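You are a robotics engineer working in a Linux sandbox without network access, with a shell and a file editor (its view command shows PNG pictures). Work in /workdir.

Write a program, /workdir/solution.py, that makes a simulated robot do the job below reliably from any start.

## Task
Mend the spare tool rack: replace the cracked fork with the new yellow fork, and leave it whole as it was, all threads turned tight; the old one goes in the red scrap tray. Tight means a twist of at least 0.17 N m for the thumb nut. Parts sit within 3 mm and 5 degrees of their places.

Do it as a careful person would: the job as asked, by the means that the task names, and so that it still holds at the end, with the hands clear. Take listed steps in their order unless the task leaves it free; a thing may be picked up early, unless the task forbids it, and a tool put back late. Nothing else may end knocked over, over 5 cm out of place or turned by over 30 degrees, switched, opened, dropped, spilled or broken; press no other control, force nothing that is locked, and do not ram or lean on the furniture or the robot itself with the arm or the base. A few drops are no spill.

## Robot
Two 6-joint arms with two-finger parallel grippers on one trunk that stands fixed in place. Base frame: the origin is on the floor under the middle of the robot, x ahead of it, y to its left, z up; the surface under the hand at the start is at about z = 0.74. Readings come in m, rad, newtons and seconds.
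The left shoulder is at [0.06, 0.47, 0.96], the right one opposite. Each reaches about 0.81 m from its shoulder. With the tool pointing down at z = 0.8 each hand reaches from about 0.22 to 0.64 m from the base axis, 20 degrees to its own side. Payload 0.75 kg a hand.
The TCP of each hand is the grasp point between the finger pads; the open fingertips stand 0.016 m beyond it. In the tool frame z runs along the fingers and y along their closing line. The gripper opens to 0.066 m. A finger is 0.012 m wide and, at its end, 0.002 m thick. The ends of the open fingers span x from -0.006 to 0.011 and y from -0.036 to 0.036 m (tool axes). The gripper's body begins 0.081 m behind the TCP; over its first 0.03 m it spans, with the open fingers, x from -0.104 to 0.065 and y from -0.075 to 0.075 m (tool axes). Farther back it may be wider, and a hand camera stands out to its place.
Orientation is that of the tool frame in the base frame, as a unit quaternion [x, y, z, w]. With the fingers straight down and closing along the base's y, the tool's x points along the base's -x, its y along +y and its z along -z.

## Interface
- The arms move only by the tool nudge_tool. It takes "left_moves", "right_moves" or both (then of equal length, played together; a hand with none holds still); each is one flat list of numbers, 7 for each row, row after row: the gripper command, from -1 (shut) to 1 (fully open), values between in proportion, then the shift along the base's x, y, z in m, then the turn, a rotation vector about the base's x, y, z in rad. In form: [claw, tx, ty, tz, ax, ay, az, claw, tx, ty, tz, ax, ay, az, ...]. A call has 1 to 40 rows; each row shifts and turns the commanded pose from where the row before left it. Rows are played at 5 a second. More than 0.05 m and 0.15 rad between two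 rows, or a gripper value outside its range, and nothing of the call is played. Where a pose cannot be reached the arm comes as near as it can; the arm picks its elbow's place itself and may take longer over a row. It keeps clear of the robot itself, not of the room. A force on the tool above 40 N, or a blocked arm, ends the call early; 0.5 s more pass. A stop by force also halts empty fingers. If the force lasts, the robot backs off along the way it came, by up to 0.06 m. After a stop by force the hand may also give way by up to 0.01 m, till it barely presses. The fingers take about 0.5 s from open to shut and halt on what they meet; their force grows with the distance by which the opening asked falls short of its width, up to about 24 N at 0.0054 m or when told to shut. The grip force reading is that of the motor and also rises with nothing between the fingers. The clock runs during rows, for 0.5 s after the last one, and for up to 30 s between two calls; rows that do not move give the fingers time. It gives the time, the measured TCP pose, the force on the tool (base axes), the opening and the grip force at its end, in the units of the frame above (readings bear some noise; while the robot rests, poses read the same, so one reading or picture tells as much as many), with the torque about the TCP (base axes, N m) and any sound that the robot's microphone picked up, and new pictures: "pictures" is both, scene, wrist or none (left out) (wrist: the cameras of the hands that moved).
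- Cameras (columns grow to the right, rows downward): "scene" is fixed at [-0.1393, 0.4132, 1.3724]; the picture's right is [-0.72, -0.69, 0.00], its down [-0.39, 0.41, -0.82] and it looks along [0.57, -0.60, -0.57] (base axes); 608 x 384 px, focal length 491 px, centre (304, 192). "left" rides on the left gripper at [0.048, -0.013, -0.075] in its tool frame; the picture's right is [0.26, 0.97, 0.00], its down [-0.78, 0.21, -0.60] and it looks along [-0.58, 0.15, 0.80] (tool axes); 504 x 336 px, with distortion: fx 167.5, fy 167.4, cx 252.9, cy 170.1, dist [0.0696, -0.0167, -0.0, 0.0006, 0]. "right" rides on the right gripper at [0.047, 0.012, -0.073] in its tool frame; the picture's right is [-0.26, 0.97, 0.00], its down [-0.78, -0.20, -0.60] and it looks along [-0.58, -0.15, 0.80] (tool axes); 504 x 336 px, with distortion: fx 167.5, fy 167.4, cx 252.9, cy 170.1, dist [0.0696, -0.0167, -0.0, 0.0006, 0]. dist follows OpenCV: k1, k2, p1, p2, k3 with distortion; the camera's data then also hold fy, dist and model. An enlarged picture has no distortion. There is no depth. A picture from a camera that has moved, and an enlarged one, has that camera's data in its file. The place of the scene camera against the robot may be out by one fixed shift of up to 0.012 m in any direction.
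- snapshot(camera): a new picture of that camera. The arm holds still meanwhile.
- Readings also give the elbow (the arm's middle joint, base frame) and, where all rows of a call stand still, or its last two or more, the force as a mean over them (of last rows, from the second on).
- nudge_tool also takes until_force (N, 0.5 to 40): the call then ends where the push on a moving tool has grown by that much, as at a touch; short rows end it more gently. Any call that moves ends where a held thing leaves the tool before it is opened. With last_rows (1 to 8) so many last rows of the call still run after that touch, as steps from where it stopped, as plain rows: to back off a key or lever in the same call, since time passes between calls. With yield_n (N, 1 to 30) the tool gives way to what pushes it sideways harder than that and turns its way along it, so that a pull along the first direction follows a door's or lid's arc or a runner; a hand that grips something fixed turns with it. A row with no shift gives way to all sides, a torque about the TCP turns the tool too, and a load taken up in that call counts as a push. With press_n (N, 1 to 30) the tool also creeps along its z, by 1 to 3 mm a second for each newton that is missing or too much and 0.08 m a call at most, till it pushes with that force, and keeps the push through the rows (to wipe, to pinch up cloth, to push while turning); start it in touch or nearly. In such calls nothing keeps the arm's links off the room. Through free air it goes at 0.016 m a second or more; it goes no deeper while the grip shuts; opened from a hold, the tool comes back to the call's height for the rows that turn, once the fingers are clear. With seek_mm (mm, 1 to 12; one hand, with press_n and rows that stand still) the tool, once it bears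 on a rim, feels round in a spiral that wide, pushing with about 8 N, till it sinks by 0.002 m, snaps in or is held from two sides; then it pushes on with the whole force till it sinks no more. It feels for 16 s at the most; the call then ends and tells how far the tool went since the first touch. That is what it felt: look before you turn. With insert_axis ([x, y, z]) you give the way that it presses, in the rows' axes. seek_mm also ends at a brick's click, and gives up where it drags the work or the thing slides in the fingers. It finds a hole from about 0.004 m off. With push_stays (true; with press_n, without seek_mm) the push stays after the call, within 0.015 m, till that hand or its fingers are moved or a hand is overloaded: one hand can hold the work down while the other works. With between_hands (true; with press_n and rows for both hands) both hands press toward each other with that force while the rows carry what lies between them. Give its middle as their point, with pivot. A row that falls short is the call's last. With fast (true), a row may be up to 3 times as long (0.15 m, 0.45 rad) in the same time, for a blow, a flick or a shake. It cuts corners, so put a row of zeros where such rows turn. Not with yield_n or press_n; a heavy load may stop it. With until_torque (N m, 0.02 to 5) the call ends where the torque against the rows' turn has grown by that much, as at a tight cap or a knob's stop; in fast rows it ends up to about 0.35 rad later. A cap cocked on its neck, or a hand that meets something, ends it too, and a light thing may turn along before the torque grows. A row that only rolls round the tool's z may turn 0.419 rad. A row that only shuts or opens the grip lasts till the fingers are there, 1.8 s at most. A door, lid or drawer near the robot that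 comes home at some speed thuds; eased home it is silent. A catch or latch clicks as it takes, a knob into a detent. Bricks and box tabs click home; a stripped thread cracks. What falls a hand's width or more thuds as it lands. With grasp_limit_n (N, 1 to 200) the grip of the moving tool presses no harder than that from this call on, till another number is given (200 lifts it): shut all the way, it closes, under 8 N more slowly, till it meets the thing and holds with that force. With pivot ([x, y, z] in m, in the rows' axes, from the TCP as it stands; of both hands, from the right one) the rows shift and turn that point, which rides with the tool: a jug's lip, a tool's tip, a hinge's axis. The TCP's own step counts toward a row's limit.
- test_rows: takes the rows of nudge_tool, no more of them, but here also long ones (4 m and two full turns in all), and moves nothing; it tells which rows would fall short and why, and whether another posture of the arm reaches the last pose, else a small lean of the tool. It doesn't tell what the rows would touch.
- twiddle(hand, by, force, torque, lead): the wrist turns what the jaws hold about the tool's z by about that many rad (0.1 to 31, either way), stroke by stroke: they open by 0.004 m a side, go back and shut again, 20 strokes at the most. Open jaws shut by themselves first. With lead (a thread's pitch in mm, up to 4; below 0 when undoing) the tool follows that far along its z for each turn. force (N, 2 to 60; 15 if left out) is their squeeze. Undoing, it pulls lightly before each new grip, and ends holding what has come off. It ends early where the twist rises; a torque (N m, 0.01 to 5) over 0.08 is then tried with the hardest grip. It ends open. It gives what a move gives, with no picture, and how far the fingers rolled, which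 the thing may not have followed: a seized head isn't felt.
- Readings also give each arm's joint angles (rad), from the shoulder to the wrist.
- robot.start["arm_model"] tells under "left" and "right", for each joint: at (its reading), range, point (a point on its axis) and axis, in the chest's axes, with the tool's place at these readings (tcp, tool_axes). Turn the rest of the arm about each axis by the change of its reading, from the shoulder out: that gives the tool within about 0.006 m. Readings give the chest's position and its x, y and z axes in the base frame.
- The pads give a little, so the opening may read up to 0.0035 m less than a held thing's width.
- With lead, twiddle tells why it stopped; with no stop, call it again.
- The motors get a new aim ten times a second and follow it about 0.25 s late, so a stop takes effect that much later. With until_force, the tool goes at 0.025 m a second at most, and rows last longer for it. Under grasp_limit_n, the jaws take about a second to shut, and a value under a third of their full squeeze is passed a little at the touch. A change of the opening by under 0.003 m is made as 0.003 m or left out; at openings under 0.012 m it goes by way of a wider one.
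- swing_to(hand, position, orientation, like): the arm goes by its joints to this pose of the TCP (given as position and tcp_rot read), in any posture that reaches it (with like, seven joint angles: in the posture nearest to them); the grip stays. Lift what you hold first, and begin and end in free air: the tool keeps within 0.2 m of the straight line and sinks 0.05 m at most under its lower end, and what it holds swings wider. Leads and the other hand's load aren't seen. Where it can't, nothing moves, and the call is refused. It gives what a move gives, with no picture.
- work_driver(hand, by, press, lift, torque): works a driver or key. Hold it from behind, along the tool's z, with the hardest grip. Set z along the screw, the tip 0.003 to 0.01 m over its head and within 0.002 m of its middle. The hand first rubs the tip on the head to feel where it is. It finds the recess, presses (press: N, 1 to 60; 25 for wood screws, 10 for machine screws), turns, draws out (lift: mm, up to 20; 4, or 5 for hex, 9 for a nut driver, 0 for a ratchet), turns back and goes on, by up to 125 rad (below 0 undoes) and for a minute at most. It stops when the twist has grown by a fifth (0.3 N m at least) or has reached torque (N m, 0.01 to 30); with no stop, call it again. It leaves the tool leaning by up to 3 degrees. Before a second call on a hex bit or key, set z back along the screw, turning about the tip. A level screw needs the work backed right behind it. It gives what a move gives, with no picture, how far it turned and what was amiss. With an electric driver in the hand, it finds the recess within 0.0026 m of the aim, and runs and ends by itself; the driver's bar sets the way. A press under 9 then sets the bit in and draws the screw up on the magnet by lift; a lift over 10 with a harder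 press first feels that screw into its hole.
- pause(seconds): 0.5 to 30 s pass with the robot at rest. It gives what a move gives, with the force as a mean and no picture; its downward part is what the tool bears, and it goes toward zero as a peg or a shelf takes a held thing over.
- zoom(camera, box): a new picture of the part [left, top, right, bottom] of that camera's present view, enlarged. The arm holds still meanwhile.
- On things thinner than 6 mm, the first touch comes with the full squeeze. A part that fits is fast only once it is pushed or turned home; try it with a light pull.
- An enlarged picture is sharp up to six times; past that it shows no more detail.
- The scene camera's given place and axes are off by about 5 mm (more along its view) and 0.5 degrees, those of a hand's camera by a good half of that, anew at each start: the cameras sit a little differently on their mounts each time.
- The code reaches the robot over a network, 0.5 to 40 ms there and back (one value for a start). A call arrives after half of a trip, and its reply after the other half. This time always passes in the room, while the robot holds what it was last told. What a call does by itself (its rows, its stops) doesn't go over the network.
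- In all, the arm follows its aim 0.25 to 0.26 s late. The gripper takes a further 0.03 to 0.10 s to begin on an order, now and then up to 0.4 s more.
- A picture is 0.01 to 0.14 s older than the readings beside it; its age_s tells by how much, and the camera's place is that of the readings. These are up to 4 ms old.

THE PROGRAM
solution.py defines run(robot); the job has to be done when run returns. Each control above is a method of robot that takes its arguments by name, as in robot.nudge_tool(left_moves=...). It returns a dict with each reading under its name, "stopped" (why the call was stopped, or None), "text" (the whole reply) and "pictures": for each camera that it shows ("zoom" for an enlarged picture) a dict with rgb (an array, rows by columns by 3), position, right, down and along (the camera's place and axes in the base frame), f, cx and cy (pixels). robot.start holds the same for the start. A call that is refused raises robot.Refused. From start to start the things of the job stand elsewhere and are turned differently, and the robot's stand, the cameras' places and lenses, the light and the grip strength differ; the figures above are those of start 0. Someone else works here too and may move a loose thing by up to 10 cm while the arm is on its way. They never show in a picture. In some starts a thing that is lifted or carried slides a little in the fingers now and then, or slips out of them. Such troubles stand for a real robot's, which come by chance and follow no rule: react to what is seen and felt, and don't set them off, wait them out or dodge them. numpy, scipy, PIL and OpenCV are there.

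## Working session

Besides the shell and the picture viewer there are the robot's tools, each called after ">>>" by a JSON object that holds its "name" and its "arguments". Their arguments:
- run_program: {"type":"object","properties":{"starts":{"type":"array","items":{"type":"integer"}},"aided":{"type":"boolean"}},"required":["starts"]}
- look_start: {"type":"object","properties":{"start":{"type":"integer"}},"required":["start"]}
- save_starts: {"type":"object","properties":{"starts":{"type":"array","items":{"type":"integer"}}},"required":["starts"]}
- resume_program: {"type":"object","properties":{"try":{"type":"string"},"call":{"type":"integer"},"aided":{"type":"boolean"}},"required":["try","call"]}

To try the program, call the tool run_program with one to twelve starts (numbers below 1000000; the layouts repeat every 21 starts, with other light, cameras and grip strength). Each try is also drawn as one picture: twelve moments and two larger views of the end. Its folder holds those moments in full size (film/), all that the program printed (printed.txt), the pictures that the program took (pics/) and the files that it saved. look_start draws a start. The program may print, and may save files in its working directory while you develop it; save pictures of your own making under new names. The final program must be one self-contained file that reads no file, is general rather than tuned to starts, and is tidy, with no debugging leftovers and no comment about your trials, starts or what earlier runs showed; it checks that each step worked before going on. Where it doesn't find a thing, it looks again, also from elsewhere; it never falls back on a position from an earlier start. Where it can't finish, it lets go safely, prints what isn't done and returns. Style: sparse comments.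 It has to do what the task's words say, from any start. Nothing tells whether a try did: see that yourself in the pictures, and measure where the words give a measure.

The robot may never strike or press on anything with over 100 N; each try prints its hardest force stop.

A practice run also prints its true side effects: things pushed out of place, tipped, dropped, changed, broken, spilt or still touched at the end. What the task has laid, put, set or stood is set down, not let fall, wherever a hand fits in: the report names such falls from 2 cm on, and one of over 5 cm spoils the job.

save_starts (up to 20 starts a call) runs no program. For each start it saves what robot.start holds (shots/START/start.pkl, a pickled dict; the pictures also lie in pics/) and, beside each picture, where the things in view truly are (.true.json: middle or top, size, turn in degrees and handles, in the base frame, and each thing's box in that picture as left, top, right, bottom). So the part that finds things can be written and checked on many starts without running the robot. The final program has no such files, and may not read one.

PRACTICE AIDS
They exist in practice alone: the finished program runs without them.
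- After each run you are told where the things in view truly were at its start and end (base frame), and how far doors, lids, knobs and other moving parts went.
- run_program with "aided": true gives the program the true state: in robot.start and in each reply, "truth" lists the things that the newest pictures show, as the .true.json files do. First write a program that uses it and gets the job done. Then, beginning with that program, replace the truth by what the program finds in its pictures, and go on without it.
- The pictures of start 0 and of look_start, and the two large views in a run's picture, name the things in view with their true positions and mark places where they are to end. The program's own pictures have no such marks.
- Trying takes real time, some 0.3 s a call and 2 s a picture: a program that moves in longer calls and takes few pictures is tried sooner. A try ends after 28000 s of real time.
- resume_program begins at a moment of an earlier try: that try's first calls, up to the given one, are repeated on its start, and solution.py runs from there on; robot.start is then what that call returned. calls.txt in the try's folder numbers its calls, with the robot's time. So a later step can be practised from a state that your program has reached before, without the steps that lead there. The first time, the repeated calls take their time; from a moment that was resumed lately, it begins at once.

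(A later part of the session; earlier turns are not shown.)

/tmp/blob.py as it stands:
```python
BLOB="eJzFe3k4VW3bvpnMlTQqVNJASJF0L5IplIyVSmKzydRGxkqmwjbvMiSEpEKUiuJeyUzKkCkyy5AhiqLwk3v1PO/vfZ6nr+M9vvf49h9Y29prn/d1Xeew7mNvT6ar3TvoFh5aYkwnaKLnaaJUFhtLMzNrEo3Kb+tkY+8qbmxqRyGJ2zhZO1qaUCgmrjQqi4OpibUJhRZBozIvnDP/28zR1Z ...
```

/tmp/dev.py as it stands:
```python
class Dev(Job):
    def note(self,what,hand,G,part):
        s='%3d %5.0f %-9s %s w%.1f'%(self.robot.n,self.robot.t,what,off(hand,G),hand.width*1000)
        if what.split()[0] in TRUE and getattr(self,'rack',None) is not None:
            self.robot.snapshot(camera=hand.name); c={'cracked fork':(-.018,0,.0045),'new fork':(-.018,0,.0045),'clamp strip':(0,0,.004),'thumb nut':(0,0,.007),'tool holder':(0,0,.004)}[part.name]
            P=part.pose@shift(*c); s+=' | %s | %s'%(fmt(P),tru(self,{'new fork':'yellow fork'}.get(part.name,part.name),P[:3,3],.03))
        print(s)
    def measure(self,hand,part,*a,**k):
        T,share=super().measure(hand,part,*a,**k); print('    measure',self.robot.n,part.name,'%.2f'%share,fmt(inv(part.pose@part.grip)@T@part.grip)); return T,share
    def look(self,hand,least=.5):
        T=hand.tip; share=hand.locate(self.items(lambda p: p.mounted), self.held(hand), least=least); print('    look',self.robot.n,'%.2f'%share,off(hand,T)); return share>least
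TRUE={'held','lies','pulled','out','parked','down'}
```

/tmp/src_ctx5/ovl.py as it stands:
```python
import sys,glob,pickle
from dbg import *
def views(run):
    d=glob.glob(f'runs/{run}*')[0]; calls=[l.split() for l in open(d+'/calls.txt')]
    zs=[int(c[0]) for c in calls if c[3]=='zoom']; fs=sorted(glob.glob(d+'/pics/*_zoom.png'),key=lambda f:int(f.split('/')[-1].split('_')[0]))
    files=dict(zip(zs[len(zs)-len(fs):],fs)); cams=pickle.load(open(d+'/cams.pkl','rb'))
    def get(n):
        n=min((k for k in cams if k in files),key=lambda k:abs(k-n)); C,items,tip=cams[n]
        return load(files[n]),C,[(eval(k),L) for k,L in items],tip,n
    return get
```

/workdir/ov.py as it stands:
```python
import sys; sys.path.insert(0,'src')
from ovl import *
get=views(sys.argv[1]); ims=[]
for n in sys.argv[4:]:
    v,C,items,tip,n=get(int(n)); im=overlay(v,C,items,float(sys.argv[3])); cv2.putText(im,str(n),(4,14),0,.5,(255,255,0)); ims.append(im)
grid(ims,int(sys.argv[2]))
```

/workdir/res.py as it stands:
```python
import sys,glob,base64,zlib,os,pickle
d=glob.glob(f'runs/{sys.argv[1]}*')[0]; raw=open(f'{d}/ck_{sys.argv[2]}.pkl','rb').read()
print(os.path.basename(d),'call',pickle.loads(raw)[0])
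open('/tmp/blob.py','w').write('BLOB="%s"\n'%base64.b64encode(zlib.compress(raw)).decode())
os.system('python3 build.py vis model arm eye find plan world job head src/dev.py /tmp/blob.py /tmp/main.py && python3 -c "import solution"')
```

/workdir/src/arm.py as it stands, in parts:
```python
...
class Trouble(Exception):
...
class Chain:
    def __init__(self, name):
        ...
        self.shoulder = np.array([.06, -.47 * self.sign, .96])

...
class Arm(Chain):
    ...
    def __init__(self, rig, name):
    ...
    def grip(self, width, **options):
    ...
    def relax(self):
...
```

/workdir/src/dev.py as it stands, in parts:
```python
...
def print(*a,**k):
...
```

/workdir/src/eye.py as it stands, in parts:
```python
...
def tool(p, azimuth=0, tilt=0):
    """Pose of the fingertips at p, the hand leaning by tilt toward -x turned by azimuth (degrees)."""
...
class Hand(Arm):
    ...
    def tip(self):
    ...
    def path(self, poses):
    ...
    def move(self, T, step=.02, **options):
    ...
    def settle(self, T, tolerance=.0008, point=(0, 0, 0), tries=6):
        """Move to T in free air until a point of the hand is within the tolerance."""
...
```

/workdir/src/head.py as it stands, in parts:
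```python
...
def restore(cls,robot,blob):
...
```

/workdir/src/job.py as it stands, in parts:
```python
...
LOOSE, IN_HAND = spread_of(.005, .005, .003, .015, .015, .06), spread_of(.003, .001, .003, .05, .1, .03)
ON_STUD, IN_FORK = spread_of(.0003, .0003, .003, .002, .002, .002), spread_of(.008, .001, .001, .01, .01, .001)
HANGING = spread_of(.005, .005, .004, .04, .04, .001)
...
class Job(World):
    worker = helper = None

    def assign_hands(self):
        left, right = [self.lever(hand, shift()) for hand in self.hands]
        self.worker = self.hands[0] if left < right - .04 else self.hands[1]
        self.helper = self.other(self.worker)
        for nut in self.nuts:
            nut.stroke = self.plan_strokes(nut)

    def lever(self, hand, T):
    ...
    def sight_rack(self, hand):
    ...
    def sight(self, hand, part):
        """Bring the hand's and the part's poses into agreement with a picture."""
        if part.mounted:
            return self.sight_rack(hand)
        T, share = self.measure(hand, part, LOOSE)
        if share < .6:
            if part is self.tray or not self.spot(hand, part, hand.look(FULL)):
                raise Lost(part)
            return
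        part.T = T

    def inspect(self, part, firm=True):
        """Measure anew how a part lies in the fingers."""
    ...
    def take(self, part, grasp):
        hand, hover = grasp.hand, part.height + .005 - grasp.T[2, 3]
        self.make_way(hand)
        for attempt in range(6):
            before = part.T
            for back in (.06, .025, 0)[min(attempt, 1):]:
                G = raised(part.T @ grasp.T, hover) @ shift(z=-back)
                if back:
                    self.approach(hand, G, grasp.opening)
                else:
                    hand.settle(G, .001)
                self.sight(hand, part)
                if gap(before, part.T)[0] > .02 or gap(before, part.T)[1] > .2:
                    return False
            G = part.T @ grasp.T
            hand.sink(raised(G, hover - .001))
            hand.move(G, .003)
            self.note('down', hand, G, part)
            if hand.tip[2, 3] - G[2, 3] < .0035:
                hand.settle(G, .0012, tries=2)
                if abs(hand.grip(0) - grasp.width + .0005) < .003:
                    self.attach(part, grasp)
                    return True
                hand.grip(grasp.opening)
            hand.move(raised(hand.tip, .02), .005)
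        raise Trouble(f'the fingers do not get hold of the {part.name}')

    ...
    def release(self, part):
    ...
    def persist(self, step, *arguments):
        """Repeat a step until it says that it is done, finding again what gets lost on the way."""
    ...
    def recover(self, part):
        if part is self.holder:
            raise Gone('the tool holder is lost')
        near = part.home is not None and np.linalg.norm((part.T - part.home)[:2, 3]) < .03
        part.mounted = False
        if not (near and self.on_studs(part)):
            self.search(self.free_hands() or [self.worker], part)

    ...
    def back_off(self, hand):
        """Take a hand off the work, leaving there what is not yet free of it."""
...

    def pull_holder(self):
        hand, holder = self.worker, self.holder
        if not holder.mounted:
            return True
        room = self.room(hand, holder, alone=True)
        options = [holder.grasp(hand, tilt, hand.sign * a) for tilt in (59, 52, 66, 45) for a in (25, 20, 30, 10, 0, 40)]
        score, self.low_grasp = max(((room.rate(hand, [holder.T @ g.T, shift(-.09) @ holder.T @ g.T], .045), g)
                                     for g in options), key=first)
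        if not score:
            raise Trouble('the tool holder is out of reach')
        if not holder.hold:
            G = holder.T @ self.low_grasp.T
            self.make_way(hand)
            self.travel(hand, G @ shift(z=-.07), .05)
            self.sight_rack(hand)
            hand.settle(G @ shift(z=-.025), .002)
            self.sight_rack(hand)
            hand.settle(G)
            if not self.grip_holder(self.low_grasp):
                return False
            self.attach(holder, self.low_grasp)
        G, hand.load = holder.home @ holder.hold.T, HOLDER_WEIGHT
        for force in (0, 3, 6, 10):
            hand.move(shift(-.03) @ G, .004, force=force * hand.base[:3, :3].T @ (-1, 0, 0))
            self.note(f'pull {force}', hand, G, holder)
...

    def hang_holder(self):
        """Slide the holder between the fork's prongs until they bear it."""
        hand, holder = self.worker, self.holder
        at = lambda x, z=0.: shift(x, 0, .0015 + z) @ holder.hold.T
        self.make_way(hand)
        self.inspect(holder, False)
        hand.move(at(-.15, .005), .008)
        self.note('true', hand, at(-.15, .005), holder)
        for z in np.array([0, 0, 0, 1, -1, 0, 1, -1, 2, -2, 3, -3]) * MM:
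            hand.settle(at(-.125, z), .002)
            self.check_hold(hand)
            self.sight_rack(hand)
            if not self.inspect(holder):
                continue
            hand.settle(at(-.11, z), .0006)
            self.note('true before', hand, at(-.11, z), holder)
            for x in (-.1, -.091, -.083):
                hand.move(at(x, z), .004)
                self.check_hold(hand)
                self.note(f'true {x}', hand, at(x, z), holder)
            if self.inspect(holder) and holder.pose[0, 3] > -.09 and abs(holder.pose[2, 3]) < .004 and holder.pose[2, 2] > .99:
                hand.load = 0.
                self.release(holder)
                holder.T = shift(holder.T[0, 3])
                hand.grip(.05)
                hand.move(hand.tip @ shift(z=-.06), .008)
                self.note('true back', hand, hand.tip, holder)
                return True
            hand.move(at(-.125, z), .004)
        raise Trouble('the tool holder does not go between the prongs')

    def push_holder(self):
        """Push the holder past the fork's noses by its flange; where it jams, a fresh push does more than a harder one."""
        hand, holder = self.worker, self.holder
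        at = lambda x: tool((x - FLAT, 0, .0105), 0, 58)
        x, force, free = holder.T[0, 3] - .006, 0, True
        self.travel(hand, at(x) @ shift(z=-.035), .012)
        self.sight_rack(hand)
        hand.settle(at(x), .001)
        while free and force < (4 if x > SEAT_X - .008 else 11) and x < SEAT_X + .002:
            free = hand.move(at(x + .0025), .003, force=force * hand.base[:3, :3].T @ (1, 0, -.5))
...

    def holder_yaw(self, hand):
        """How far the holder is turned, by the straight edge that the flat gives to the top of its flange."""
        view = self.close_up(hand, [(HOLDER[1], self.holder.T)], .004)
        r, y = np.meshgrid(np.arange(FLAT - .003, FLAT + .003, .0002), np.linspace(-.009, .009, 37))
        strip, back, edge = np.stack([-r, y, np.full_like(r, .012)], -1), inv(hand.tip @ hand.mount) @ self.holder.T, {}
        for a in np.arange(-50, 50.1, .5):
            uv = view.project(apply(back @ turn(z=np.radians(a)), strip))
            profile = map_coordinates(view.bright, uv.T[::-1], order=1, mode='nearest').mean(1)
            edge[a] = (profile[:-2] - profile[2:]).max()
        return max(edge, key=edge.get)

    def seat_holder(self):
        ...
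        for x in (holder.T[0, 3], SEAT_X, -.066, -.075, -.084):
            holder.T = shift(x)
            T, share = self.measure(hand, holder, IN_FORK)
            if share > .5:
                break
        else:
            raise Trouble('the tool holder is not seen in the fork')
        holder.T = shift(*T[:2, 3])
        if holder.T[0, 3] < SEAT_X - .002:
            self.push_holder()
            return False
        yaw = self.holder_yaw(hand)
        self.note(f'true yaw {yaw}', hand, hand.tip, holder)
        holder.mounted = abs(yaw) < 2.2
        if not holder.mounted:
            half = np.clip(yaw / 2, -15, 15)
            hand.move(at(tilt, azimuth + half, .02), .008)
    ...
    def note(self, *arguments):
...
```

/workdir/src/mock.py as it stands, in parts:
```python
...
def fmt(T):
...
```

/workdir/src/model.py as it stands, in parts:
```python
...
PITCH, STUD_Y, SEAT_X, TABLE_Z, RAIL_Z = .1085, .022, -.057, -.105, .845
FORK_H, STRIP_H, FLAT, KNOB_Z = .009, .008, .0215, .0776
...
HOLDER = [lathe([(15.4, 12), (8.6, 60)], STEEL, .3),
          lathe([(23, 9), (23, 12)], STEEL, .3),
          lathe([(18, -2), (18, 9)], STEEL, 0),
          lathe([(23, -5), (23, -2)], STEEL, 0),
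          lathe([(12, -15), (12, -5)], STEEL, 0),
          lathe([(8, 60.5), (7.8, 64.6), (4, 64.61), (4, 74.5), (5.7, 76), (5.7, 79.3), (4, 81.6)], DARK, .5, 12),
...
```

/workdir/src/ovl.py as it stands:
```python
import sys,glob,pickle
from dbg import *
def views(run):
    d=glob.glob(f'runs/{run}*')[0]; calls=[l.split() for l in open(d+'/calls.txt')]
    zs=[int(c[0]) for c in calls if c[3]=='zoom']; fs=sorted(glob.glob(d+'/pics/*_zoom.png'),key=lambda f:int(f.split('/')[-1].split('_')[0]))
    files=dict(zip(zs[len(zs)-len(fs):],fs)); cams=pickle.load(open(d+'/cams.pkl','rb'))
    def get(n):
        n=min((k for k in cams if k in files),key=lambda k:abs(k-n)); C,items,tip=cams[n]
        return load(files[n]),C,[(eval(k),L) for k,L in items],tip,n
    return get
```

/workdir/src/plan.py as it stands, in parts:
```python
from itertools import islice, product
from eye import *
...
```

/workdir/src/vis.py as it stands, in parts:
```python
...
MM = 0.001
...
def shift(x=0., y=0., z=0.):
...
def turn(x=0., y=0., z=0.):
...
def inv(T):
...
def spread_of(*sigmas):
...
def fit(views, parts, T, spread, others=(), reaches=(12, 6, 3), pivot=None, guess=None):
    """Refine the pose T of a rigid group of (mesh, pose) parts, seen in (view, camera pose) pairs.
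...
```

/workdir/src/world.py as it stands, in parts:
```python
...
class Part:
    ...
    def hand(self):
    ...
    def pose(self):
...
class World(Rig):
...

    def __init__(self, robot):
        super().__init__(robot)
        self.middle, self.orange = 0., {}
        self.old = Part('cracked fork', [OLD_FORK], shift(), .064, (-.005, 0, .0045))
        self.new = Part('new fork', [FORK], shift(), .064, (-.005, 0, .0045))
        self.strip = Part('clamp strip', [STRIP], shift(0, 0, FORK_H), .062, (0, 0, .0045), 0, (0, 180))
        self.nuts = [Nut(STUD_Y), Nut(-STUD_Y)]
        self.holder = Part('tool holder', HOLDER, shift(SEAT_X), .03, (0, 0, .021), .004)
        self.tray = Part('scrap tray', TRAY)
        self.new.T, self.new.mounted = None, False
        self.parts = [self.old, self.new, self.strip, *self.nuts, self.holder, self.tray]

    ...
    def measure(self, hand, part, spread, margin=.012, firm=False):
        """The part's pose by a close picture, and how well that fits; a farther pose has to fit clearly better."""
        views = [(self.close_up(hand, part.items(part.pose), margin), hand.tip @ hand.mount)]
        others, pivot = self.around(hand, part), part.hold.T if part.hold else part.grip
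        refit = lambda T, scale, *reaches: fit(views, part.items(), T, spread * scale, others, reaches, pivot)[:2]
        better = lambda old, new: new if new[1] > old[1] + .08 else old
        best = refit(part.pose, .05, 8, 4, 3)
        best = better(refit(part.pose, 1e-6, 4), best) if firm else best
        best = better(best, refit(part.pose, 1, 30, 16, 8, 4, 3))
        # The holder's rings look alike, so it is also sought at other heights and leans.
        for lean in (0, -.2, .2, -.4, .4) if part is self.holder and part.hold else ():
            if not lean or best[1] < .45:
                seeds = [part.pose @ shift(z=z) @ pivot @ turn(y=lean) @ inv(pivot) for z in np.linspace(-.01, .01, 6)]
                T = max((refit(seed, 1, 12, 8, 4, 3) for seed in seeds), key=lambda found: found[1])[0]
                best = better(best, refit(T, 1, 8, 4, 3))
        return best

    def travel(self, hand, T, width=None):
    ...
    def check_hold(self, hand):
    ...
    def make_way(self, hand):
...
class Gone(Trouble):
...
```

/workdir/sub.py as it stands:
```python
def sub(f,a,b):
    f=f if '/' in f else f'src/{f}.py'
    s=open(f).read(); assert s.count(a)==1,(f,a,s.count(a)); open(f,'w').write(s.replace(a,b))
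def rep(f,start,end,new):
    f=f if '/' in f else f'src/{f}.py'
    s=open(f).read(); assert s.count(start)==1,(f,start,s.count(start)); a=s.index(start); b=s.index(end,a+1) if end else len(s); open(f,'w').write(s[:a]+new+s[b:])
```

```bash
cd /workdir; cat > /tmp/e.py <<'E'
from sub import *
sub('job','''        if part is self.holder:
            raise Gone('the tool holder is lost')
''','''        if part is self.holder:
            if not part.mounted:
                raise Gone('the tool holder is lost')
            part.T = part.home
            return self.back_off(self.worker)
''')
sub('job','''            G = holder.T @ self.low_grasp.T
            self.make_way(hand)
            self.travel(hand, G @ shift(z=-.07), .05)
            self.sight_rack(hand)
            hand.settle(G @ shift(z=-.025), .002)
''','''            self.make_way(hand)
            self.travel(hand, holder.T @ self.low_grasp.T @ shift(z=-.07), .05)
            self.sight_holder(hand)
            G = holder.T @ self.low_grasp.T
            hand.settle(G @ shift(z=-.025), .002)
''')
rep('job','''        self.sight_rack(hand)
        for x in (holder.T[0, 3], SEAT_X''','''        if holder.T[0, 3] < SEAT_X - .002:''','''        self.sight_holder(hand)
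''')
sub('job','''    def pull_holder(self):''','''    def sight_holder(self, hand):
        """Find how far along the fork the holder hangs."""
        holder, best = self.holder, (.4, None)
        self.sight_rack(hand)
        for x in (holder.T[0, 3], SEAT_X, -.066, -.075, -.084):
            if best[0] < .55:
                holder.T = shift(x)
                best = max(best, self.measure(hand, holder, IN_FORK)[::-1], key=first)
        if best[1] is None:
            holder.T = holder.home
            raise Trouble('the tool holder is not seen in the fork')
        holder.T = shift(*best[1][:2, 3])

    def pull_holder(self):''')
sub('job','spread_of(.008, .001, .001, .01, .01, .001)','spread_of(.008, .001, .001, .01, .03, .001)')
E
PYTHONPATH=. python3 /tmp/e.py; cat > /tmp/main.py <<'E'
def main(robot):
    w=restore(Dev,robot,BLOB); hand,holder=w.worker,w.holder
    def push():
        tilt,z,e,cap=V; back=min(FLAT,np.sqrt(.023**2-(e-.003)**2))
        at=lambda x,s: tool((x-back,e*s,z),0,tilt)
        x=holder.T[0,3]; s=1; x0=x
        if x>-.066: return Job.push_holder(w)
        w.travel(hand,at(x-.006,0)@shift(z=-.035),.003); w.sight_rack(hand)
        for k in range(6):
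            s=-s; x-=.005; force,free,F=0,True,[]
            hand.settle(at(x,s),.001)
            while free and force<(4 if x>SEAT_X-.008 else cap) and x<SEAT_X+.002:
                free=hand.move(at(x+.0025,s),.003,force=force*hand.base[:3,:3].T@(1,0,-.5))
                last,x=x,hand.tip[0,3]+back; F.append('%g:%.0f/%.0f'%(force,x*1000,-hand.force[0]))
                force+=1.5*(x<last+.001)
            print('PUSH',V,s,free,*F[-7:]); hand.relax()
            if x>-.066: break
        holder.T=shift(min(x,SEAT_X)); hand.move(hand.tip@shift(z=-.03),.005)
    w.push_holder=push
    for V in [(58,.0105,.008,7),(58,.0105,.014,7)]*3:
        w.persist(w.seat_holder); w.persist(w.pull_holder); w.persist(w.hang_holder)
    print('DONE')
E
python3 res.py 036_start102 1069_seat_holder_
```

```text
036_start102 call 1069
```

>>> {"name": "resume_program", "arguments": {"try": "036_start102", "call": 1069, "aided": true}}

```text
start 102: the program ran to its end; ended at 2991 s after 674 calls; force stops 3, the hardest at 40 N; side effects: none; picture: runs/040_start102/film.png
truly, at the start (base frame, m): yellow fork middle [0.497, 0.112, 0.849], turned 90.0 degrees; clamp strip middle [0.515, 0.112, 0.858], turned -90.0 degrees; spare tool holder middle [0.458, 0.112, 0.849], turned -90.0 degrees; yellow fork middle [0.393, 0.063, 0.744], turned -41.0 degrees; clamp strip middle [0.515, 0.003, 0.858], turned -90.0 degrees; spare tool holder middle [0.458, 0.003, 0.849], turned -90.0 degrees; yellow fork middle [0.497, -0.105, 0.849], turned 90.0 degrees; clamp strip middle [0.515, -0.105, 0.858], turned -90.0 degrees; spare tool holder middle [0.458, -0.105, 0.849], turned -90.0 degrees; thumb nut middle [0.515, 0.134, 0.869], turned -90.0 degrees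; thumb nut middle [0.515, 0.09, 0.869], turned -90.0 degrees; thumb nut middle [0.515, 0.025, 0.869], turned -90.0 degrees; thumb nut middle [0.515, -0.019, 0.869], turned -90.0 degrees; thumb nut middle [0.515, -0.083, 0.869], turned -90.0 degrees; thumb nut middle [0.515, -0.127, 0.869], turned -90.0 degrees; cracked fork middle [0.497, 0.003, 0.849], turned 90.0 degrees
truly, at the end (base frame, m): yellow fork middle [0.497, 0.112, 0.849], turned 90.0 degrees; clamp strip middle [0.515, 0.112, 0.858], turned -90.0 degrees; spare tool holder middle [0.458, 0.112, 0.849], turned -90.0 degrees; yellow fork middle [0.498, 0.004, 0.849], turned 90.0 degrees; clamp strip middle [0.516, 0.004, 0.858], turned -90.0 degrees; spare tool holder middle [0.282, -0.016, 0.761], turned -103.0 degrees; yellow fork middle [0.497, -0.105, 0.849], turned 90.0 degrees; clamp strip middle [0.515, -0.105, 0.858], turned -90.0 degrees; spare tool holder middle [0.458, -0.105, 0.849], turned -90.0 degrees; thumb nut middle [0.515, 0.134, 0.869], turned -90.0 degrees; thumb nut middle [0.515, 0.09, 0.869], turned -90.0 degrees; thumb nut middle [0.515, 0.025, 0.869], turned 32.0 degrees; thumb nut middle [0.515, -0.019, 0.869], turned -27.0 degrees; thumb nut middle [0.515, -0.083, 0.869], turned -90.0 degrees; thumb nut middle [0.515, -0.127, 0.869], turned -90.0 degrees; cracked fork middle [0.403, -0.275, 0.748], turned -91.0 degrees
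Trouble('the tool holder is not seen in the fork') | cpu 69
```

```bash
cd /workdir; grep "PUSH\|yaw [-0-9.]* \[\|true before\|true -0.083\| pull " runs/040_start102/log.txt | cut -c1-200 | awk '/PUSH| pull /{print} /true yaw/{printf "   yaw %s\n",$5} /before/{print "   ",substr($0,index($0,"|"))}'; tail -3 runs/040_start102/log.txt
```

```text
PUSH (58, 0.0105, 0.008, 7) -1 True 0:-88/5 0:-87/6 1.5:-83/10 1.5:-82/13 3:-82/17 4.5:-81/24 6:-80/26
PUSH (58, 0.0105, 0.008, 7) 1 True 0:-83/4 0:-81/3 0:-80/6 1.5:-80/10 3:-80/15 4.5:-79/18 6:-79/24
PUSH (58, 0.0105, 0.008, 7) -1 True 0:-82/6 0:-80/6 0:-80/10 1.5:-80/13 3:-79/14 4.5:-79/24 6:-79/26
PUSH (58, 0.0105, 0.008, 7) 1 True 0:-82/4 0:-79/6 0:-79/8 1.5:-78/6 3:-78/12 4.5:-77/20 6:-77/21
PUSH (58, 0.0105, 0.008, 7) -1 True 0:-80/3 0:-79/9 1.5:-79/9 3:-79/12 4.5:-78/24 6:-78/27
PUSH (58, 0.0105, 0.008, 7) 1 True 0:-80/6 0:-78/6 0:-77/6 1.5:-77/8 3:-77/15 4.5:-76/15 6:-76/23
PUSH (58, 0.0105, 0.008, 7) -1 True 0:-80/5 0:-79/7 0:-79/10 1.5:-79/4 3:-79/16 4.5:-79/20 6:-78/25
PUSH (58, 0.0105, 0.008, 7) 1 True 0:-79/-4 0:-77/6 0:-77/5 1.5:-76/7 3:-76/16 4.5:-76/22 6:-75/16
PUSH (58, 0.0105, 0.008, 7) -1 True 0:-79/7 0:-79/3 1.5:-78/6 3:-78/16 4.5:-77/20 6:-74/25 6:-74/30
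PUSH (58, 0.0105, 0.008, 7) 1 True 0:-76/6 0:-74/6 0:-74/6 1.5:-73/11 3:-73/11 4.5:-57/12
   yaw 12.0
   yaw 0.5
1235  2292 pull 0    [-28.1  -0.8   0.6] [-0.1 -0.4  0. ] w30.0
    | [-109.5    0.     6.2] [ 0.1 -0.2 -0.1] | ['[-109.    1.    6.] yaw -180 tilt 179']
PUSH (58, 0.0105, 0.014, 7) -1 False 1.5:-83/13 3:-79/15 3:-78/21 4.5:-77/24 4.5:-77/28 6:-67/22 6:-62/2
   yaw 30.5
   yaw 0.0
1345  2453 pull 0    [-28.4  -0.6   0.7] [ 0.1 -0.5 -0.4] w30.0
    | [-109.8    0.     5.7] [-0. -0. -0.] | ['[-110.    0.    5.] yaw -180 tilt 178']
PUSH (58, 0.0105, 0.008, 7) -1 True 0:-86/5 0:-85/7 1.5:-81/10 1.5:-81/16 3:-80/18 4.5:-79/26 6:-79/28
PUSH (58, 0.0105, 0.008, 7) 1 True 0:-81/6 0:-81/10 1.5:-81/12 3:-81/14 4.5:-80/19 6:-79/25
PUSH (58, 0.0105, 0.008, 7) -1 True 0:-82/6 0:-79/5 0:-79/9 1.5:-79/13 3:-78/16 4.5:-78/21 6:-78/25
PUSH (58, 0.0105, 0.008, 7) 1 True 0:-81/6 0:-81/9 1.5:-80/2 3:-80/16 4.5:-80/16 6:-79/24
PUSH (58, 0.0105, 0.008, 7) -1 True 0:-82/6 0:-79/-2 0:-78/8 1.5:-78/13 3:-78/16 4.5:-78/23 6:-77/28
PUSH (58, 0.0105, 0.008, 7) 1 True 0:-80/7 0:-80/8 1.5:-80/12 3:-80/8 4.5:-79/16 6:-78/23
PUSH (58, 0.0105, 0.008, 7) -1 True 0:-80/6 0:-78/7 0:-77/6 1.5:-77/5 3:-76/15 4.5:-76/18 6:-76/21
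PUSH (58, 0.0105, 0.008, 7) 1 True 0:-78/5 0:-77/8 1.5:-76/14 3:-76/18 4.5:-76/16 6:-75/21
PUSH (58, 0.0105, 0.008, 7) -1 True 0:-77/5 0:-76/8 0:-76/-1 1.5:-75/13 3:-75/13 4.5:-74/16 6:-74/27
PUSH (58, 0.0105, 0.008, 7) 1 False 0:-76/6 0:-74/5 0:-73/3 1.5:-73/11 3:-72/12 4.5:-58/4
   yaw 18.5
   yaw 0.5
1535  2708 pull 0    [-28.5  -0.8   1. ] [-0.1 -0.4  0. ] w30.0
    | [-110.3   -0.     5.3] [ 0.2  0.1 -0.2] | ['[-110.    1.    5.] yaw -180 tilt 179']
PUSH (58, 0.0105, 0.014, 7) -1 False 1.5:-81/14 3:-80/19 3:-80/21 4.5:-78/26 4.5:-78/28 6:-67/21 6:-63/1
   yaw 34.0
   yaw 6.5
   yaw 0.0
1661  2888 pull 0    [-27.9   0.1   0.6] [-0.  -0.6  0.2] w30.4
    | [-110.    -0.6    5.7] [-0.2 -0.3 -0.2] | ['[-111.   -1.    2.] yaw 176 tilt 178']
    | [-110.1    0.1    5.6] [-0.3 -0.1  0.1] | ['[-114.   -2.    4.] yaw 176 tilt 177']
    raise Trouble('the tool holder is not seen in the fork')
<run_path>.Trouble: the tool holder is not seen in the fork
```

```bash
cd /workdir; awk '/1661  2888/{f=1} f' runs/040_start102/log.txt | head -40 | cut -c1-190; python3 ov.py 040_start102 3 1 $(awk '/1661  2888/{f=1} f' runs/040_start102/log.txt | grep "^    measure" | head -6 | awk '{print $2}')
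```

```text
1661  2888 pull 0    [-27.9   0.1   0.6] [-0.  -0.6  0.2] w30.4
1662  2891 out       [-84.4  -0.9  -3.4] [-0.4  0.1 -0.6] w30.4 | [-141.4   -1.     0.6] [-0.4  0.1 -0.6] | ['[-140.    0.    0.] yaw 179 tilt 179']
=== hang_holder_ call 1663 t 2891
    measure 1664 tool holder 0.73 [0.5 0.1 0. ] [ 0.5 -0.5  0.2]
1665  2894 true      [ 1.2 -0.7 -3.1] [-0.5 -0.1 -0.3] w30.4 | [-148.8   -0.9    7.4] [-0.5 -0.1 -0.3] | ['[-149.    0.    7.] yaw 179 tilt 179']
    look 1669 0.70 [0.3 0.2 0.5] [ 0.  -0.   0.2]
    measure 1670 tool holder 0.74 [ 0.  0. -0.] [ 0. -0.  0.]
1671  2902 true before [-0.1 -0.6  0.2] [-0.2 -0.3 -0.2] w28.9 | [-110.    -0.6    5.7] [-0.2 -0.3 -0.2] | ['[-111.   -1.    2.] yaw 176 tilt 178']
1673  2904 true -0.1 [-0.7  0.7 -0.4] [ 0.1 -0.1  0.1] w28.9 | [-100.7    0.7    5.1] [ 0.1 -0.1  0.1] | ['[-102.    1.    1.] yaw 177 tilt 178']
1675  2906 true -0.091 [-5.2  2.  -2.1] [-0.2  0.1  0.4] w28.9 | [-96.2   1.9   3.4] [-0.2  0.1  0.4] | ['[-97.   2.   0.] yaw 177 tilt 179']
1677  2908 true -0.083 [-8.1  2.8 -3. ] [-0.4  0.6  0.6] w28.9 | [-91.2   2.7   2.5] [-0.4  0.6  0.6] | ['[-95.   2.  -1.] yaw 177 tilt 174']
    measure 1679 tool holder 0.54 [ 1.   0.5 -2.8] [-0.5  2.   0.1]
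    look 1685 0.68 [0.3 0.2 0.6] [ 0.1 -0.  -0. ]
    measure 1686 tool holder 0.55 [ 0.9  0.7 -0.4] [-0.8  3.5  0.2]
1689  2922 true before [-0.2  0.2  0.1] [-0.3 -0.1  0.1] w28.9 | [-110.1    0.1    5.6] [-0.3 -0.1  0.1] | ['[-114.   -2.    4.] yaw 176 tilt 177']
1691  2924 true -0.1 [ 1.  -0.9  0.3] [-0.1 -0.1 -0.3] w28.9 | [-98.9  -1.    5.8] [-0.1 -0.1 -0.3] | ['[-103.   -3.    5.] yaw 175 tilt 177']
1693  2926 true -0.091 [0.6 0.  0.3] [ 0.1 -0.2 -0.2] w28.9 | [-90.3   0.1   5.8] [ 0.1 -0.2 -0.2] | ['[-94.  -2.   5.] yaw 175 tilt 177']
1695  2927 true -0.083 [-2.9  0.7 -0.7] [-0.3 -0.2  0.1] w28.9 | [-85.8   0.6   4.8] [-0.3 -0.2  0.1] | ['[-90.  -1.   4.] yaw 176 tilt 176']
    measure 1697 tool holder 0.57 [ 0.   0.  -0.1] [-0.5  1.3  0. ]
   SOUND 1701 ['heard: thud']
1701  2934 true back [0. 0. 0.] [0. 0. 0.] w49.9 | [-85.8   0.    4. ] [0. 0. 0.] | []
=== seat_holder_ call 1702 t 2934
    look 1706 0.86 [0.1 0.2 0.3] [0.1 0.  0.1]
    measure 1707 tool holder 0.05 [-0.1  0.  -0. ] [-0.  0.  0.]
    measure 1708 tool holder 0.06 [-0.1  0.  -0. ] [-0. -0.  0.]
    measure 1709 tool holder 0.03 [-0.1  0.  -0. ] [-0. -0.  0.]
    measure 1710 tool holder 0.07 [-0.1 -0.  -0. ] [ 0. -0.  0.]
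    measure 1711 tool holder 0.07 [-0. -0. -0.] [ 0. -0.  0.]
the tool holder is not seen in the fork
    look 1717 0.85 [-0.1  0.3  0.1] [0.1 0.1 0.1]
    look 1719 0.80 [-0.1  0.7  0.7] [ 0.1 -0.1  0. ]
    look 1722 0.80 [-0.   0.2  0.4] [-0.   0.   0.1]
    measure 1723 tool holder 0.05 [0.1 0.  0. ] [-0.  0. -0.]
    measure 1724 tool holder 0.05 [0.1 0.  0. ] [-0.  0. -0.]
    measure 1725 tool holder 0.06 [-0. -0. -0.] [ 0. -0.  0.]
    measure 1726 tool holder 0.05 [ 0. -0.  0.] [ 0.  0. -0.]
    measure 1727 tool holder 0.06 [ 0. -0.  0.] [ 0.  0. -0.]
the tool holder is not seen in the fork
    look 1733 0.87 [-0.   0.4 -0.2] [ 0.1  0.  -0. ]
    look 1735 0.79 [-0.2  0.8  0.6] [ 0.1 -0.1 -0. ]
```

View /workdir/pics/a.png

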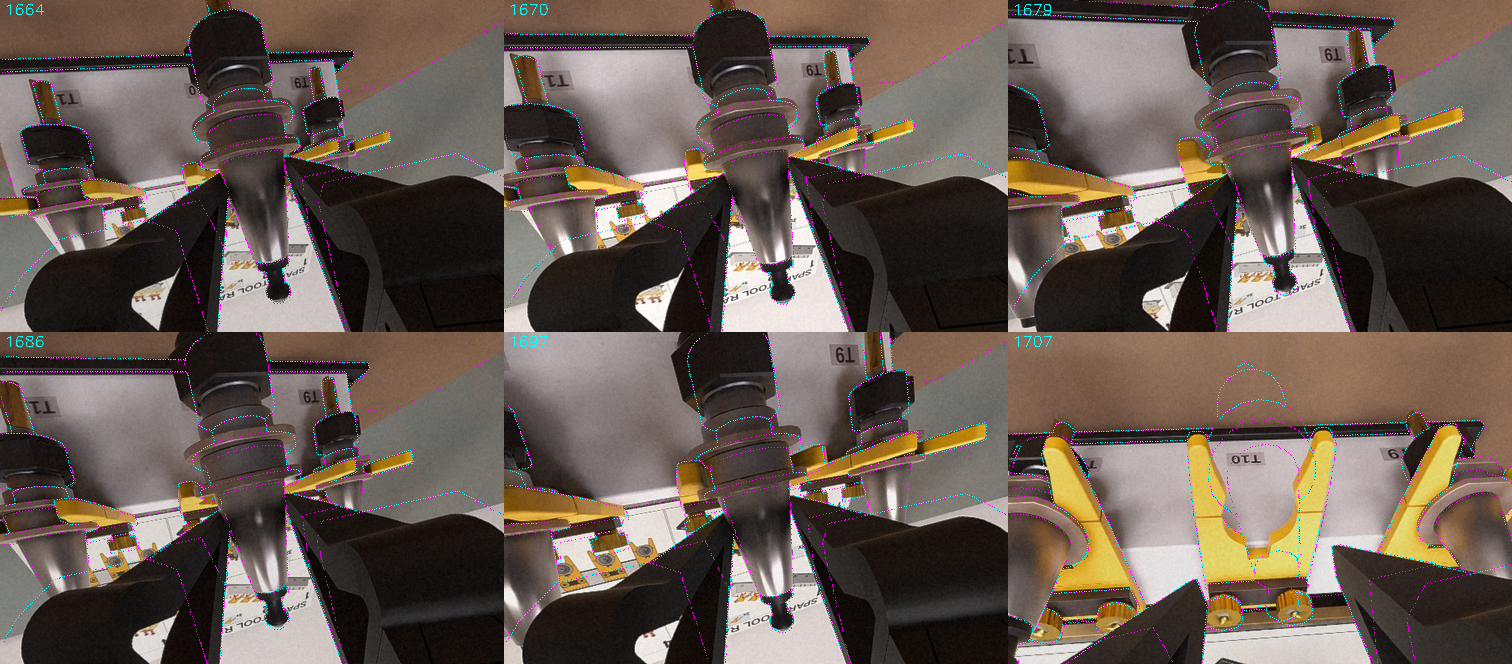

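```bash
cd /workdir; cat > /tmp/t10.py <<'E'
import sys; sys.path.insert(0,'src')
from ovl import *
from job import *
from mock import fmt
import time
for run,ns in (('040_start102',(1670,1679,1686,1697)),('036_start113',(1007,1021))):
  get=views(run)
  for n in ns:
    v,C,items,tip,n=get(n); sp=spread_of(.004,.002,.004,.05,.1,.03)
    k=len(items)-6-len(HOLDER); T=items[k][1]; others=items[:k]+items[-6:]
    parts=[(m,np.eye(4)) for m in HOLDER]; pivot=inv(T)@tip
    out=[]; t=time.time()
    for z in (0,-.004,.004,-.008,.008):
        for x in (0,-.004,.004):
            g=T@shift(x,0,z)
            G,sh,_=fit([(v,C)],parts,g,sp,others,(12,8,4,3),pivot)
            out.append((round(float(sh),2),z,x,fmt(G),G))
    out.sort(key=lambda o:-o[0])
    print(n,fmt(T),time.time()-t); [print('  ',o[:4]) for o in out[:3]]
    for name,G in (('best',out[0][4]),('from T',T)):
      for k in range(4):
        G,sh,_=fit([(v,C)],parts,G,sp,others,(8,6,4,3),pivot); print('     ',name,'%.2f'%sh,fmt(G))
E
OMP_NUM_THREADS=1 python3 /tmp/t10.py
```

```text
1670 [-124.1   -1.1    2.3] [-0.4 -0.3 -0.3] 2.2895522117614746
   (0.76, 0.004, 0, '[-124.1   -1.     2.6] [-0.6  0.5 -0.2]')
   (0.75, 0, 0, '[-124.    -0.9    2.2] [-0.2 -0.3 -0.2]')
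   (0.74, 0, -0.004, '[-124.3   -0.9    1.8] [ 0.3 -1.9 -0.1]')
      best 0.75 [-124.    -0.9    2.3] [-0.4  0.1 -0.2]
      best 0.74 [-124.    -0.9    2.3] [-0.3 -0.2 -0.2]
      best 0.74 [-124.    -0.9    2.2] [-0.2 -0.3 -0.2]
      best 0.74 [-124.    -0.9    2.2] [-0.2 -0.4 -0.2]
      from T 0.75 [-124.    -0.9    2.2] [-0.2 -0.3 -0.2]
      from T 0.75 [-124.    -0.9    2.2] [-0.2 -0.3 -0.2]
      from T 0.74 [-124.    -0.9    2.2] [-0.2 -0.4 -0.2]
      from T 0.74 [-124.    -0.9    2.2] [-0.2 -0.4 -0.2]
1679 [-91.    3.1  -3.6] [-0.9  2.6  0.8] 2.2689244747161865
   (0.62, 0.004, 0, '[-90.7   3.4  -3. ] [-1.5  4.7  1. ]')
   (0.59, 0, -0.004, '[-94.1   2.2  -4.7] [-1.1  3.1  0.9]')
   (0.59, -0.004, -0.004, '[-94.6   1.9  -5.1] [-1.3  3.7  0.9]')
      best 0.61 [-90.9   3.4  -3.1] [-1.6  5.1  1. ]
      best 0.60 [-91.1   3.2  -3. ] [-1.7  5.4  1. ]
      best 0.59 [-91.4   3.1  -3.1] [-1.8  5.5  1. ]
      best 0.62 [-91.6   3.   -3.1] [-1.8  5.7  0.9]
      from T 0.62 [-91.3   3.1  -3.8] [-1.2  3.9  0.9]
      from T 0.66 [-91.7   3.   -3.6] [-1.5  4.8  1. ]
      from T 0.64 [-92.1   2.8  -3.5] [-1.7  5.4  1. ]
      from T 0.65 [-92.1   2.8  -3.3] [-1.8  5.6  1. ]
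1686 [-124.    -0.1    0.4] [-1.3  3.3  0.3] 3.1977527141571045
   (0.67, -0.004, -0.004, '[-129.1   -2.5   -1.1] [-2.5  5.   0.2]')
   (0.65, 0, -0.004, '[-129.    -2.5   -0.9] [-2.5  5.1  0.2]')
   (0.6, 0.004, 0, '[-123.5   -0.1    1.7] [-2.1  5.5  0.3]')
      best 0.66 [-129.1   -2.6   -0.9] [-2.6  5.4  0.2]
      best 0.68 [-129.1   -2.6   -0.9] [-2.6  5.4  0.2]
      best 0.68 [-129.1   -2.6   -0.9] [-2.6  5.4  0.2]
      best 0.68 [-129.1   -2.6   -0.9] [-2.6  5.4  0.2]
      from T 0.59 [-124.5   -0.4    0.5] [-1.6  4.1  0.3]
      from T 0.62 [-124.9   -0.6    0.7] [-2.   4.9  0.3]
      from T 0.62 [-125.2   -0.8    0.8] [-2.2  5.5  0.3]
      from T 0.62 [-125.4   -1.     0.9] [-2.4  5.8  0.3]
1697 [-86.1   0.5   1.5] [-0.8  1.1  0.2] 3.796006202697754
   (0.61, -0.004, -0.004, '[-90.8  -1.7  -0.5] [-1.6  1.9  0.1]')
   (0.6, 0, 0, '[-86.5   0.3   1.6] [-1.1  1.8  0.2]')
   (0.59, 0.004, -0.004, '[-88.4  -0.6   1.4] [-1.7  2.8  0.2]')
      best 0.60 [-90.9  -1.9  -0.3] [-1.7  2.2  0.1]
      best 0.61 [-90.9  -1.9  -0.3] [-1.8  2.3  0.1]
      best 0.65 [-90.8  -1.9   0.1] [-2.   3.   0.1]
      best 0.65 [-90.7  -1.9   0.3] [-2.1  3.2  0.1]
      from T 0.54 [-86.4   0.3   1.7] [-1.1  1.8  0.2]
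      from T 0.60 [-86.6   0.2   1.8] [-1.3  2.2  0.2]
      from T 0.59 [-87.7  -0.4   1.7] [-1.8  3.2  0.1]
      from T 0.54 [-88.2  -0.7   1.7] [-2.   3.5  0.1]
1007 [-164.6   86.9   13.1] [-0.3 -1.1 -0.3] 2.100675582885742
   (0.62, -0.004, 0.004, '[-161.5   85.9    8.4] [-1.3  0.1 -0.6]')
   (0.58, -0.008, 0.004, '[-161.1   86.     7.4] [-0.8 -1.4 -0.6]')
   (0.52, 0, 0.004, '[-161.9   85.9    9.3] [-1.8  1.7 -0.5]')
      best 0.65 [-161.6   85.9    8.4] [-1.5  0.3 -0.5]
      best 0.65 [-161.6   85.9    8.4] [-1.5  0.5 -0.5]
      best 0.64 [-161.5   85.9    8.4] [-1.5  0.6 -0.5]
      best 0.65 [-161.3   86.     8.3] [-1.6  0.7 -0.5]
      from T 0.36 [-166.6   85.2   12.3] [-1.4  0.9 -0.6]
      from T 0.34 [-166.9   85.    12.5] [-1.4  1.  -0.7]
      from T 0.37 [-167.    85.    12.7] [-1.4  1.  -0.7]
      from T 0.38 [-167.1   84.9   12.7] [-1.4  1.  -0.6]
1021 [-163.2   86.6   14.7] [-0.2 -1.2 -0.6] 2.814446210861206
   (0.71, -0.008, 0, '[-162.9   86.5    6.5] [-0.4 -0.5 -0.5]')
   (0.65, -0.004, 0.004, '[-158.5   87.2    8.5] [-0.7 -0.8 -0.8]')
   (0.64, -0.004, 0, '[-162.3   86.7    7.6] [-0.5 -0.2 -0.4]')
      best 0.65 [-163.    86.6    6.7] [-0.5  0.2 -0.4]
      best 0.68 [-163.3   86.6    7. ] [-0.6  0.8 -0.3]
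      best 0.72 [-163.5   86.6    7.2] [-0.7  1.3 -0.3]
      best 0.63 [-163.6   86.6    7.3] [-0.9  1.9 -0.2]
      from T 0.12 [-163.5   86.4   14.5] [-0.2 -0.9 -0.5]
      from T 0.14 [-163.7   86.4   14.3] [-0.3 -0.6 -0.5]
      from T 0.17 [-164.    86.4   14.2] [-0.3 -0.3 -0.5]
      from T 0.15 [-164.3   86.4   14.1] [-0.4 -0.1 -0.5]
```

```bash
cd /workdir; grep -h "true -0.083" runs/03[3469]*/log.txt | cut -c1-170 | head -24; cat > /tmp/e.py <<'E'
from sub import *
sub('world','''                seeds = [part.pose @ shift(z=z) @ pivot @ turn(y=lean) @ inv(pivot) for z in np.linspace(-.01, .01, 6)]
                T = max((refit(seed, 1, 12, 8, 4, 3) for seed in seeds), key=lambda found: found[1])[0]
                best = better(best, refit(T, 1, 8, 4, 3))
''','''                seeds = [part.pose @ shift(x, 0, z) @ pivot @ turn(y=lean) @ inv(pivot)
                         for x in (0, -.004, .004) for z in np.linspace(-.008, .008, 5)]
                T = max((refit(seed, 1, 12, 8, 4, 3) for seed in seeds), key=lambda found: found[1])[0]
                best = better(best, refit(T, 1, 8, 6, 4, 3))
''')
rep('job','    def hang_holder(self):','    def holder_yaw','''    def hang_holder(self):
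        """Slide the holder between the fork's prongs until it meets their noses."""
        hand, holder = self.worker, self.holder
        at = lambda x, z=0.: shift(x, 0, .0015 + z) @ holder.hold.T
        self.make_way(hand)
        self.inspect(holder, False)
        hand.move(at(-.15, .005), .008)
        self.note('true', hand, at(-.15, .005), holder)
        for z in np.array([0, 0, 0, 0, 1, -1, 0, 1, -1, 2, -2, 3, -3]) * MM:
            hand.settle(at(-.125, z), .002)
            self.check_hold(hand)
            self.sight_rack(hand)
            seen, width = self.inspect(holder), hand.width
            hand.settle(at(-.115, z), .0006)
            self.note('true before', hand, at(-.115, z), holder)
            for x in (-.106, -.098, -.091, -.086, -.082, -.079):
                if not seen or hand.width < width - .001:
                    break
                hand.move(at(x, z), .004)
                self.check_hold(hand)
                self.note(f'true {x}', hand, at(x, z), holder)
                if holder.pose[0, 3] < x - .003:
                    break
            met = holder.pose[0, 3] > -.089 and self.inspect(holder)
            if met and holder.pose[0, 3] > -.089 and abs(holder.pose[2, 3]) < .004 and holder.pose[2, 2] > .99:
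                hand.load = 0.
                self.release(holder)
                holder.T = shift(holder.T[0, 3])
                hand.grip(.05)
                hand.move(hand.tip @ shift(z=-.06), .008)
                self.note('true back', hand, hand.tip, holder)
                return True
            hand.move(at(-.125, z), .004)
        raise Trouble('the tool holder does not go between the prongs')

    def push_holder(self):
        """Push the holder past the fork's noses by its flange; where it jams there, lever it past one nose at a time."""
        hand, holder = self.worker, self.holder
        x, force, free, near = holder.T[0, 3] - .006, 0, True, holder.T[0, 3] > -.07
        side = 0 if near else next(self.sides) * hand.sign
        back, end = (.02, -.07) if side else (FLAT, SEAT_X + .002)
        at = lambda x: tool((x - back, .014 * side, .0105), 0, 58)
        self.travel(hand, at(x) @ shift(z=-.035), .003 if side else .012)
        self.sight_rack(hand)
        hand.settle(at(x), .001)
        while free and force < (4 if x > SEAT_X - .008 else 8) and x < end:
            free = hand.move(at(x + .0025), .003, force=force * hand.base[:3, :3].T @ (1, 0, -.5))
            self.note(f'push {side} {force}', hand, at(x), holder)
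            last, x = x, hand.tip[0, 3] + back
            force += 1.5 * (x < last + .001)
        hand.relax()
        holder.T = shift(min(x, SEAT_X))
        hand.move(hand.tip @ shift(z=-.03), .005)

''')
sub('job','''    worker = helper = None
''','''    def __init__(self, robot):
        super().__init__(robot)
        self.worker = self.helper = None
        self.sides = cycle((0, -1, 1, -1))
''')
sub('plan','from itertools import islice, product','from itertools import cycle, islice, product')
E
PYTHONPATH=. python3 /tmp/e.py; cat > /tmp/main.py <<'E'
def main(robot):
    w=restore(Dev,robot,BLOB); hand,holder=w.worker,w.holder
    for k in range(5):
        w.persist(w.seat_holder); w.persist(w.pull_holder); w.persist(w.hang_holder)
    w.persist(w.seat_holder)
    print('DONE')
E
python3 res.py 036_start102 1069_seat_holder_
```

```text
930  1999 true -0.083 [-1.2  0.7 -0.8] [-0.8  0.7  0.6] w30.4 | [-84.4   0.5   4.8] [-0.8  0.7  0.6] | ['[-82.3   0.7   5. ] yaw 177 tilt 179']
1446  2605 true -0.083 [-2.4  0.9 -0.7] [ 0.4  0.8 -0. ] w30.0 | [-85.6   1.    4.8] [ 0.4  0.8 -0. ] | ['[-86.   0.   4.] yaw 170 tilt 180']
516  1137 true -0.083 [ 0.6 -0.4 -0.1] [-0.2 -0.1  0.2] w29.3 | [-82.4  -0.5   5.4] [-0.2 -0.1  0.2] | ['[-82.   0.   5.] yaw 171 tilt 179']
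948  2030 true -0.083 [-5.7 -4.9  1.2] [-0.1  0.2 -0.8] w28.9 | [-88.7  -4.9   6.8] [-0.1  0.2 -0.8] | ['[-90.  -4.   7.] yaw -169 tilt 173']
918  1851 true -0.083 [-0.9 -0.7  0.8] [ 0.3 -0.3 -0.2] w30.2 | [-83.8  -0.6   6.3] [ 0.3 -0.3 -0.2] | ['[-84.  -1.   6.] yaw -177 tilt 179']
1436  2763 true -0.083 [-0.4  0.8  0.3] [-0.3 -0.   0.1] w29.7 | [-83.4   0.8   5.8] [-0.3 -0.   0.1] | ['[-83.   0.   5.] yaw 168 tilt 180']
1268  2425 true -0.083 [-2.  -1.1  0.4] [0. 0. 0.] w29.5 | [-85.   -1.1   5.9] [0. 0. 0.] | ['[-85.   0.   5.] yaw -170 tilt 179']
979  2020 true -0.083 [-1.3  0.2 -0.4] [ 0.7 -0.1 -0.4] w30.2 | [-84.2   0.4   5.2] [ 0.7 -0.1 -0.4] | ['[-82.   1.   5.] yaw -170 tilt 178']
1334  2572 true -0.083 [0.  1.  0.1] [-0.3 -0.4  0.3] w29.6 | [-82.8   0.9   5.6] [-0.3 -0.4  0.3] | ['[-83.   1.   5.] yaw 169 tilt 179']
969  1998 true -0.083 [-1.1 -1.   1. ] [ 0.6 -0.2 -0.5] w29.8 | [-84.   -0.8   6.5] [ 0.6 -0.2 -0.5] | ['[-83.   0.   5.] yaw -170 tilt 178']
1523  2873 true -0.083 [-0.1  0.5 -1.5] [ 0.1  0.1 -0.2] w29.3 | [-83.1   0.5   4. ] [ 0.1  0.1 -0.2] | ['[-82.   1.   4.] yaw 168 tilt 179']
1150  2245 true -0.083 [-0.8 -1.4  0.6] [ 0.4 -0.4 -0.3] w29.6 | [-83.7  -1.3   6.1] [ 0.4 -0.4 -0.3] | ['[-83.   0.   5.] yaw -172 tilt 179']
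1220  2363 true -0.083 [-0.3  0.6 -0.2] [-0.2 -0.   0.4] w29.3 | [-83.3   0.6   5.3] [-0.2 -0.   0.4] | ['[-83.   0.   5.] yaw 169 tilt 179']
1057  2158 true -0.083 [ 0.2  0.8 -0.9] [ 0.  -0.2  0.1] w29.0 | [-82.7   0.8   4.6] [ 0.  -0.2  0.1] | ['[-82.   1.   4.] yaw 173 tilt 179']
1062  2058 true -0.083 [-0.6 -0.6 -1. ] [-0.1 -0.  -0. ] w29.6 | [-83.6  -0.6   4.5] [-0.1 -0.  -0. ] | ['[-84.   1.   5.] yaw 168 tilt 180']
960  1900 true -0.083 [-0.5 -0.9 -1. ] [ 0.2  0.1 -0. ] w29.6 | [-83.5  -0.8   4.5] [ 0.2  0.1 -0. ] | ['[-82.   0.   4.] yaw 167 tilt 179']
1041  2004 true -0.083 [-5.6  4.3 -3.3] [-0.3  0.5  1. ] w27.4 | [-88.7   4.1   2.2] [-0.3  0.5  1. ] | ['[-95.   1.  -5.] yaw 169 tilt 157']
1224  2252 true -0.083 [ 0.7 -0.5 -0.3] [ 0.2 -0.3  0.1] w29.5 | [-82.2  -0.4   5.2] [ 0.2 -0.3  0.1] | ['[-82.  -1.   5.] yaw -169 tilt 178']
1189  2235 true -0.083 [ 0.1 -0.2 -0.6] [ 0.1  0.  -0.1] w30.4 | [-83.   -0.2   4.9] [ 0.1  0.  -0.1] | ['[-83.   1.   5.] yaw -180 tilt 179']
1440  2615 true -0.083 [-0.5 -0.1 -0.2] [0.1 0.1 0.2] w30.0 | [-83.5  -0.1   5.3] [0.1 0.1 0.2] | ['[-83.   1.   5.] yaw -180 tilt 179']
1533  2744 true -0.083 [-0.5 -0.3 -0.8] [-0.3  0.   0.4] w30.0 | [-83.5  -0.3   4.7] [-0.3  0.   0.4] | ['[-83.   0.   4.] yaw -180 tilt 179']
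1804  3156 true -0.083 [-0.8 -0.2 -0.2] [-0.6 -0.2  0.2] w30.0 | [-83.7  -0.4   5.3] [-0.6 -0.2  0.2] | ['[-83.   0.   5.] yaw -180 tilt 179']
1990  3432 true -0.083 [0.5 0.2 0.3] [-0.3 -0.2 -0. ] w30.0 | [-82.5   0.1   5.8] [-0.3 -0.2 -0. ] | ['[-82.   1.   5.] yaw 179 tilt 179']
2126  3622 true -0.083 [-0.9 -0.  -0.3] [-0.5  0.   0.1] w30.0 | [-83.9  -0.2   5.2] [-0.5  0.   0.1] | ['[-84.   0.   5.] yaw -180 tilt 179']
036_start102 call 1069
```

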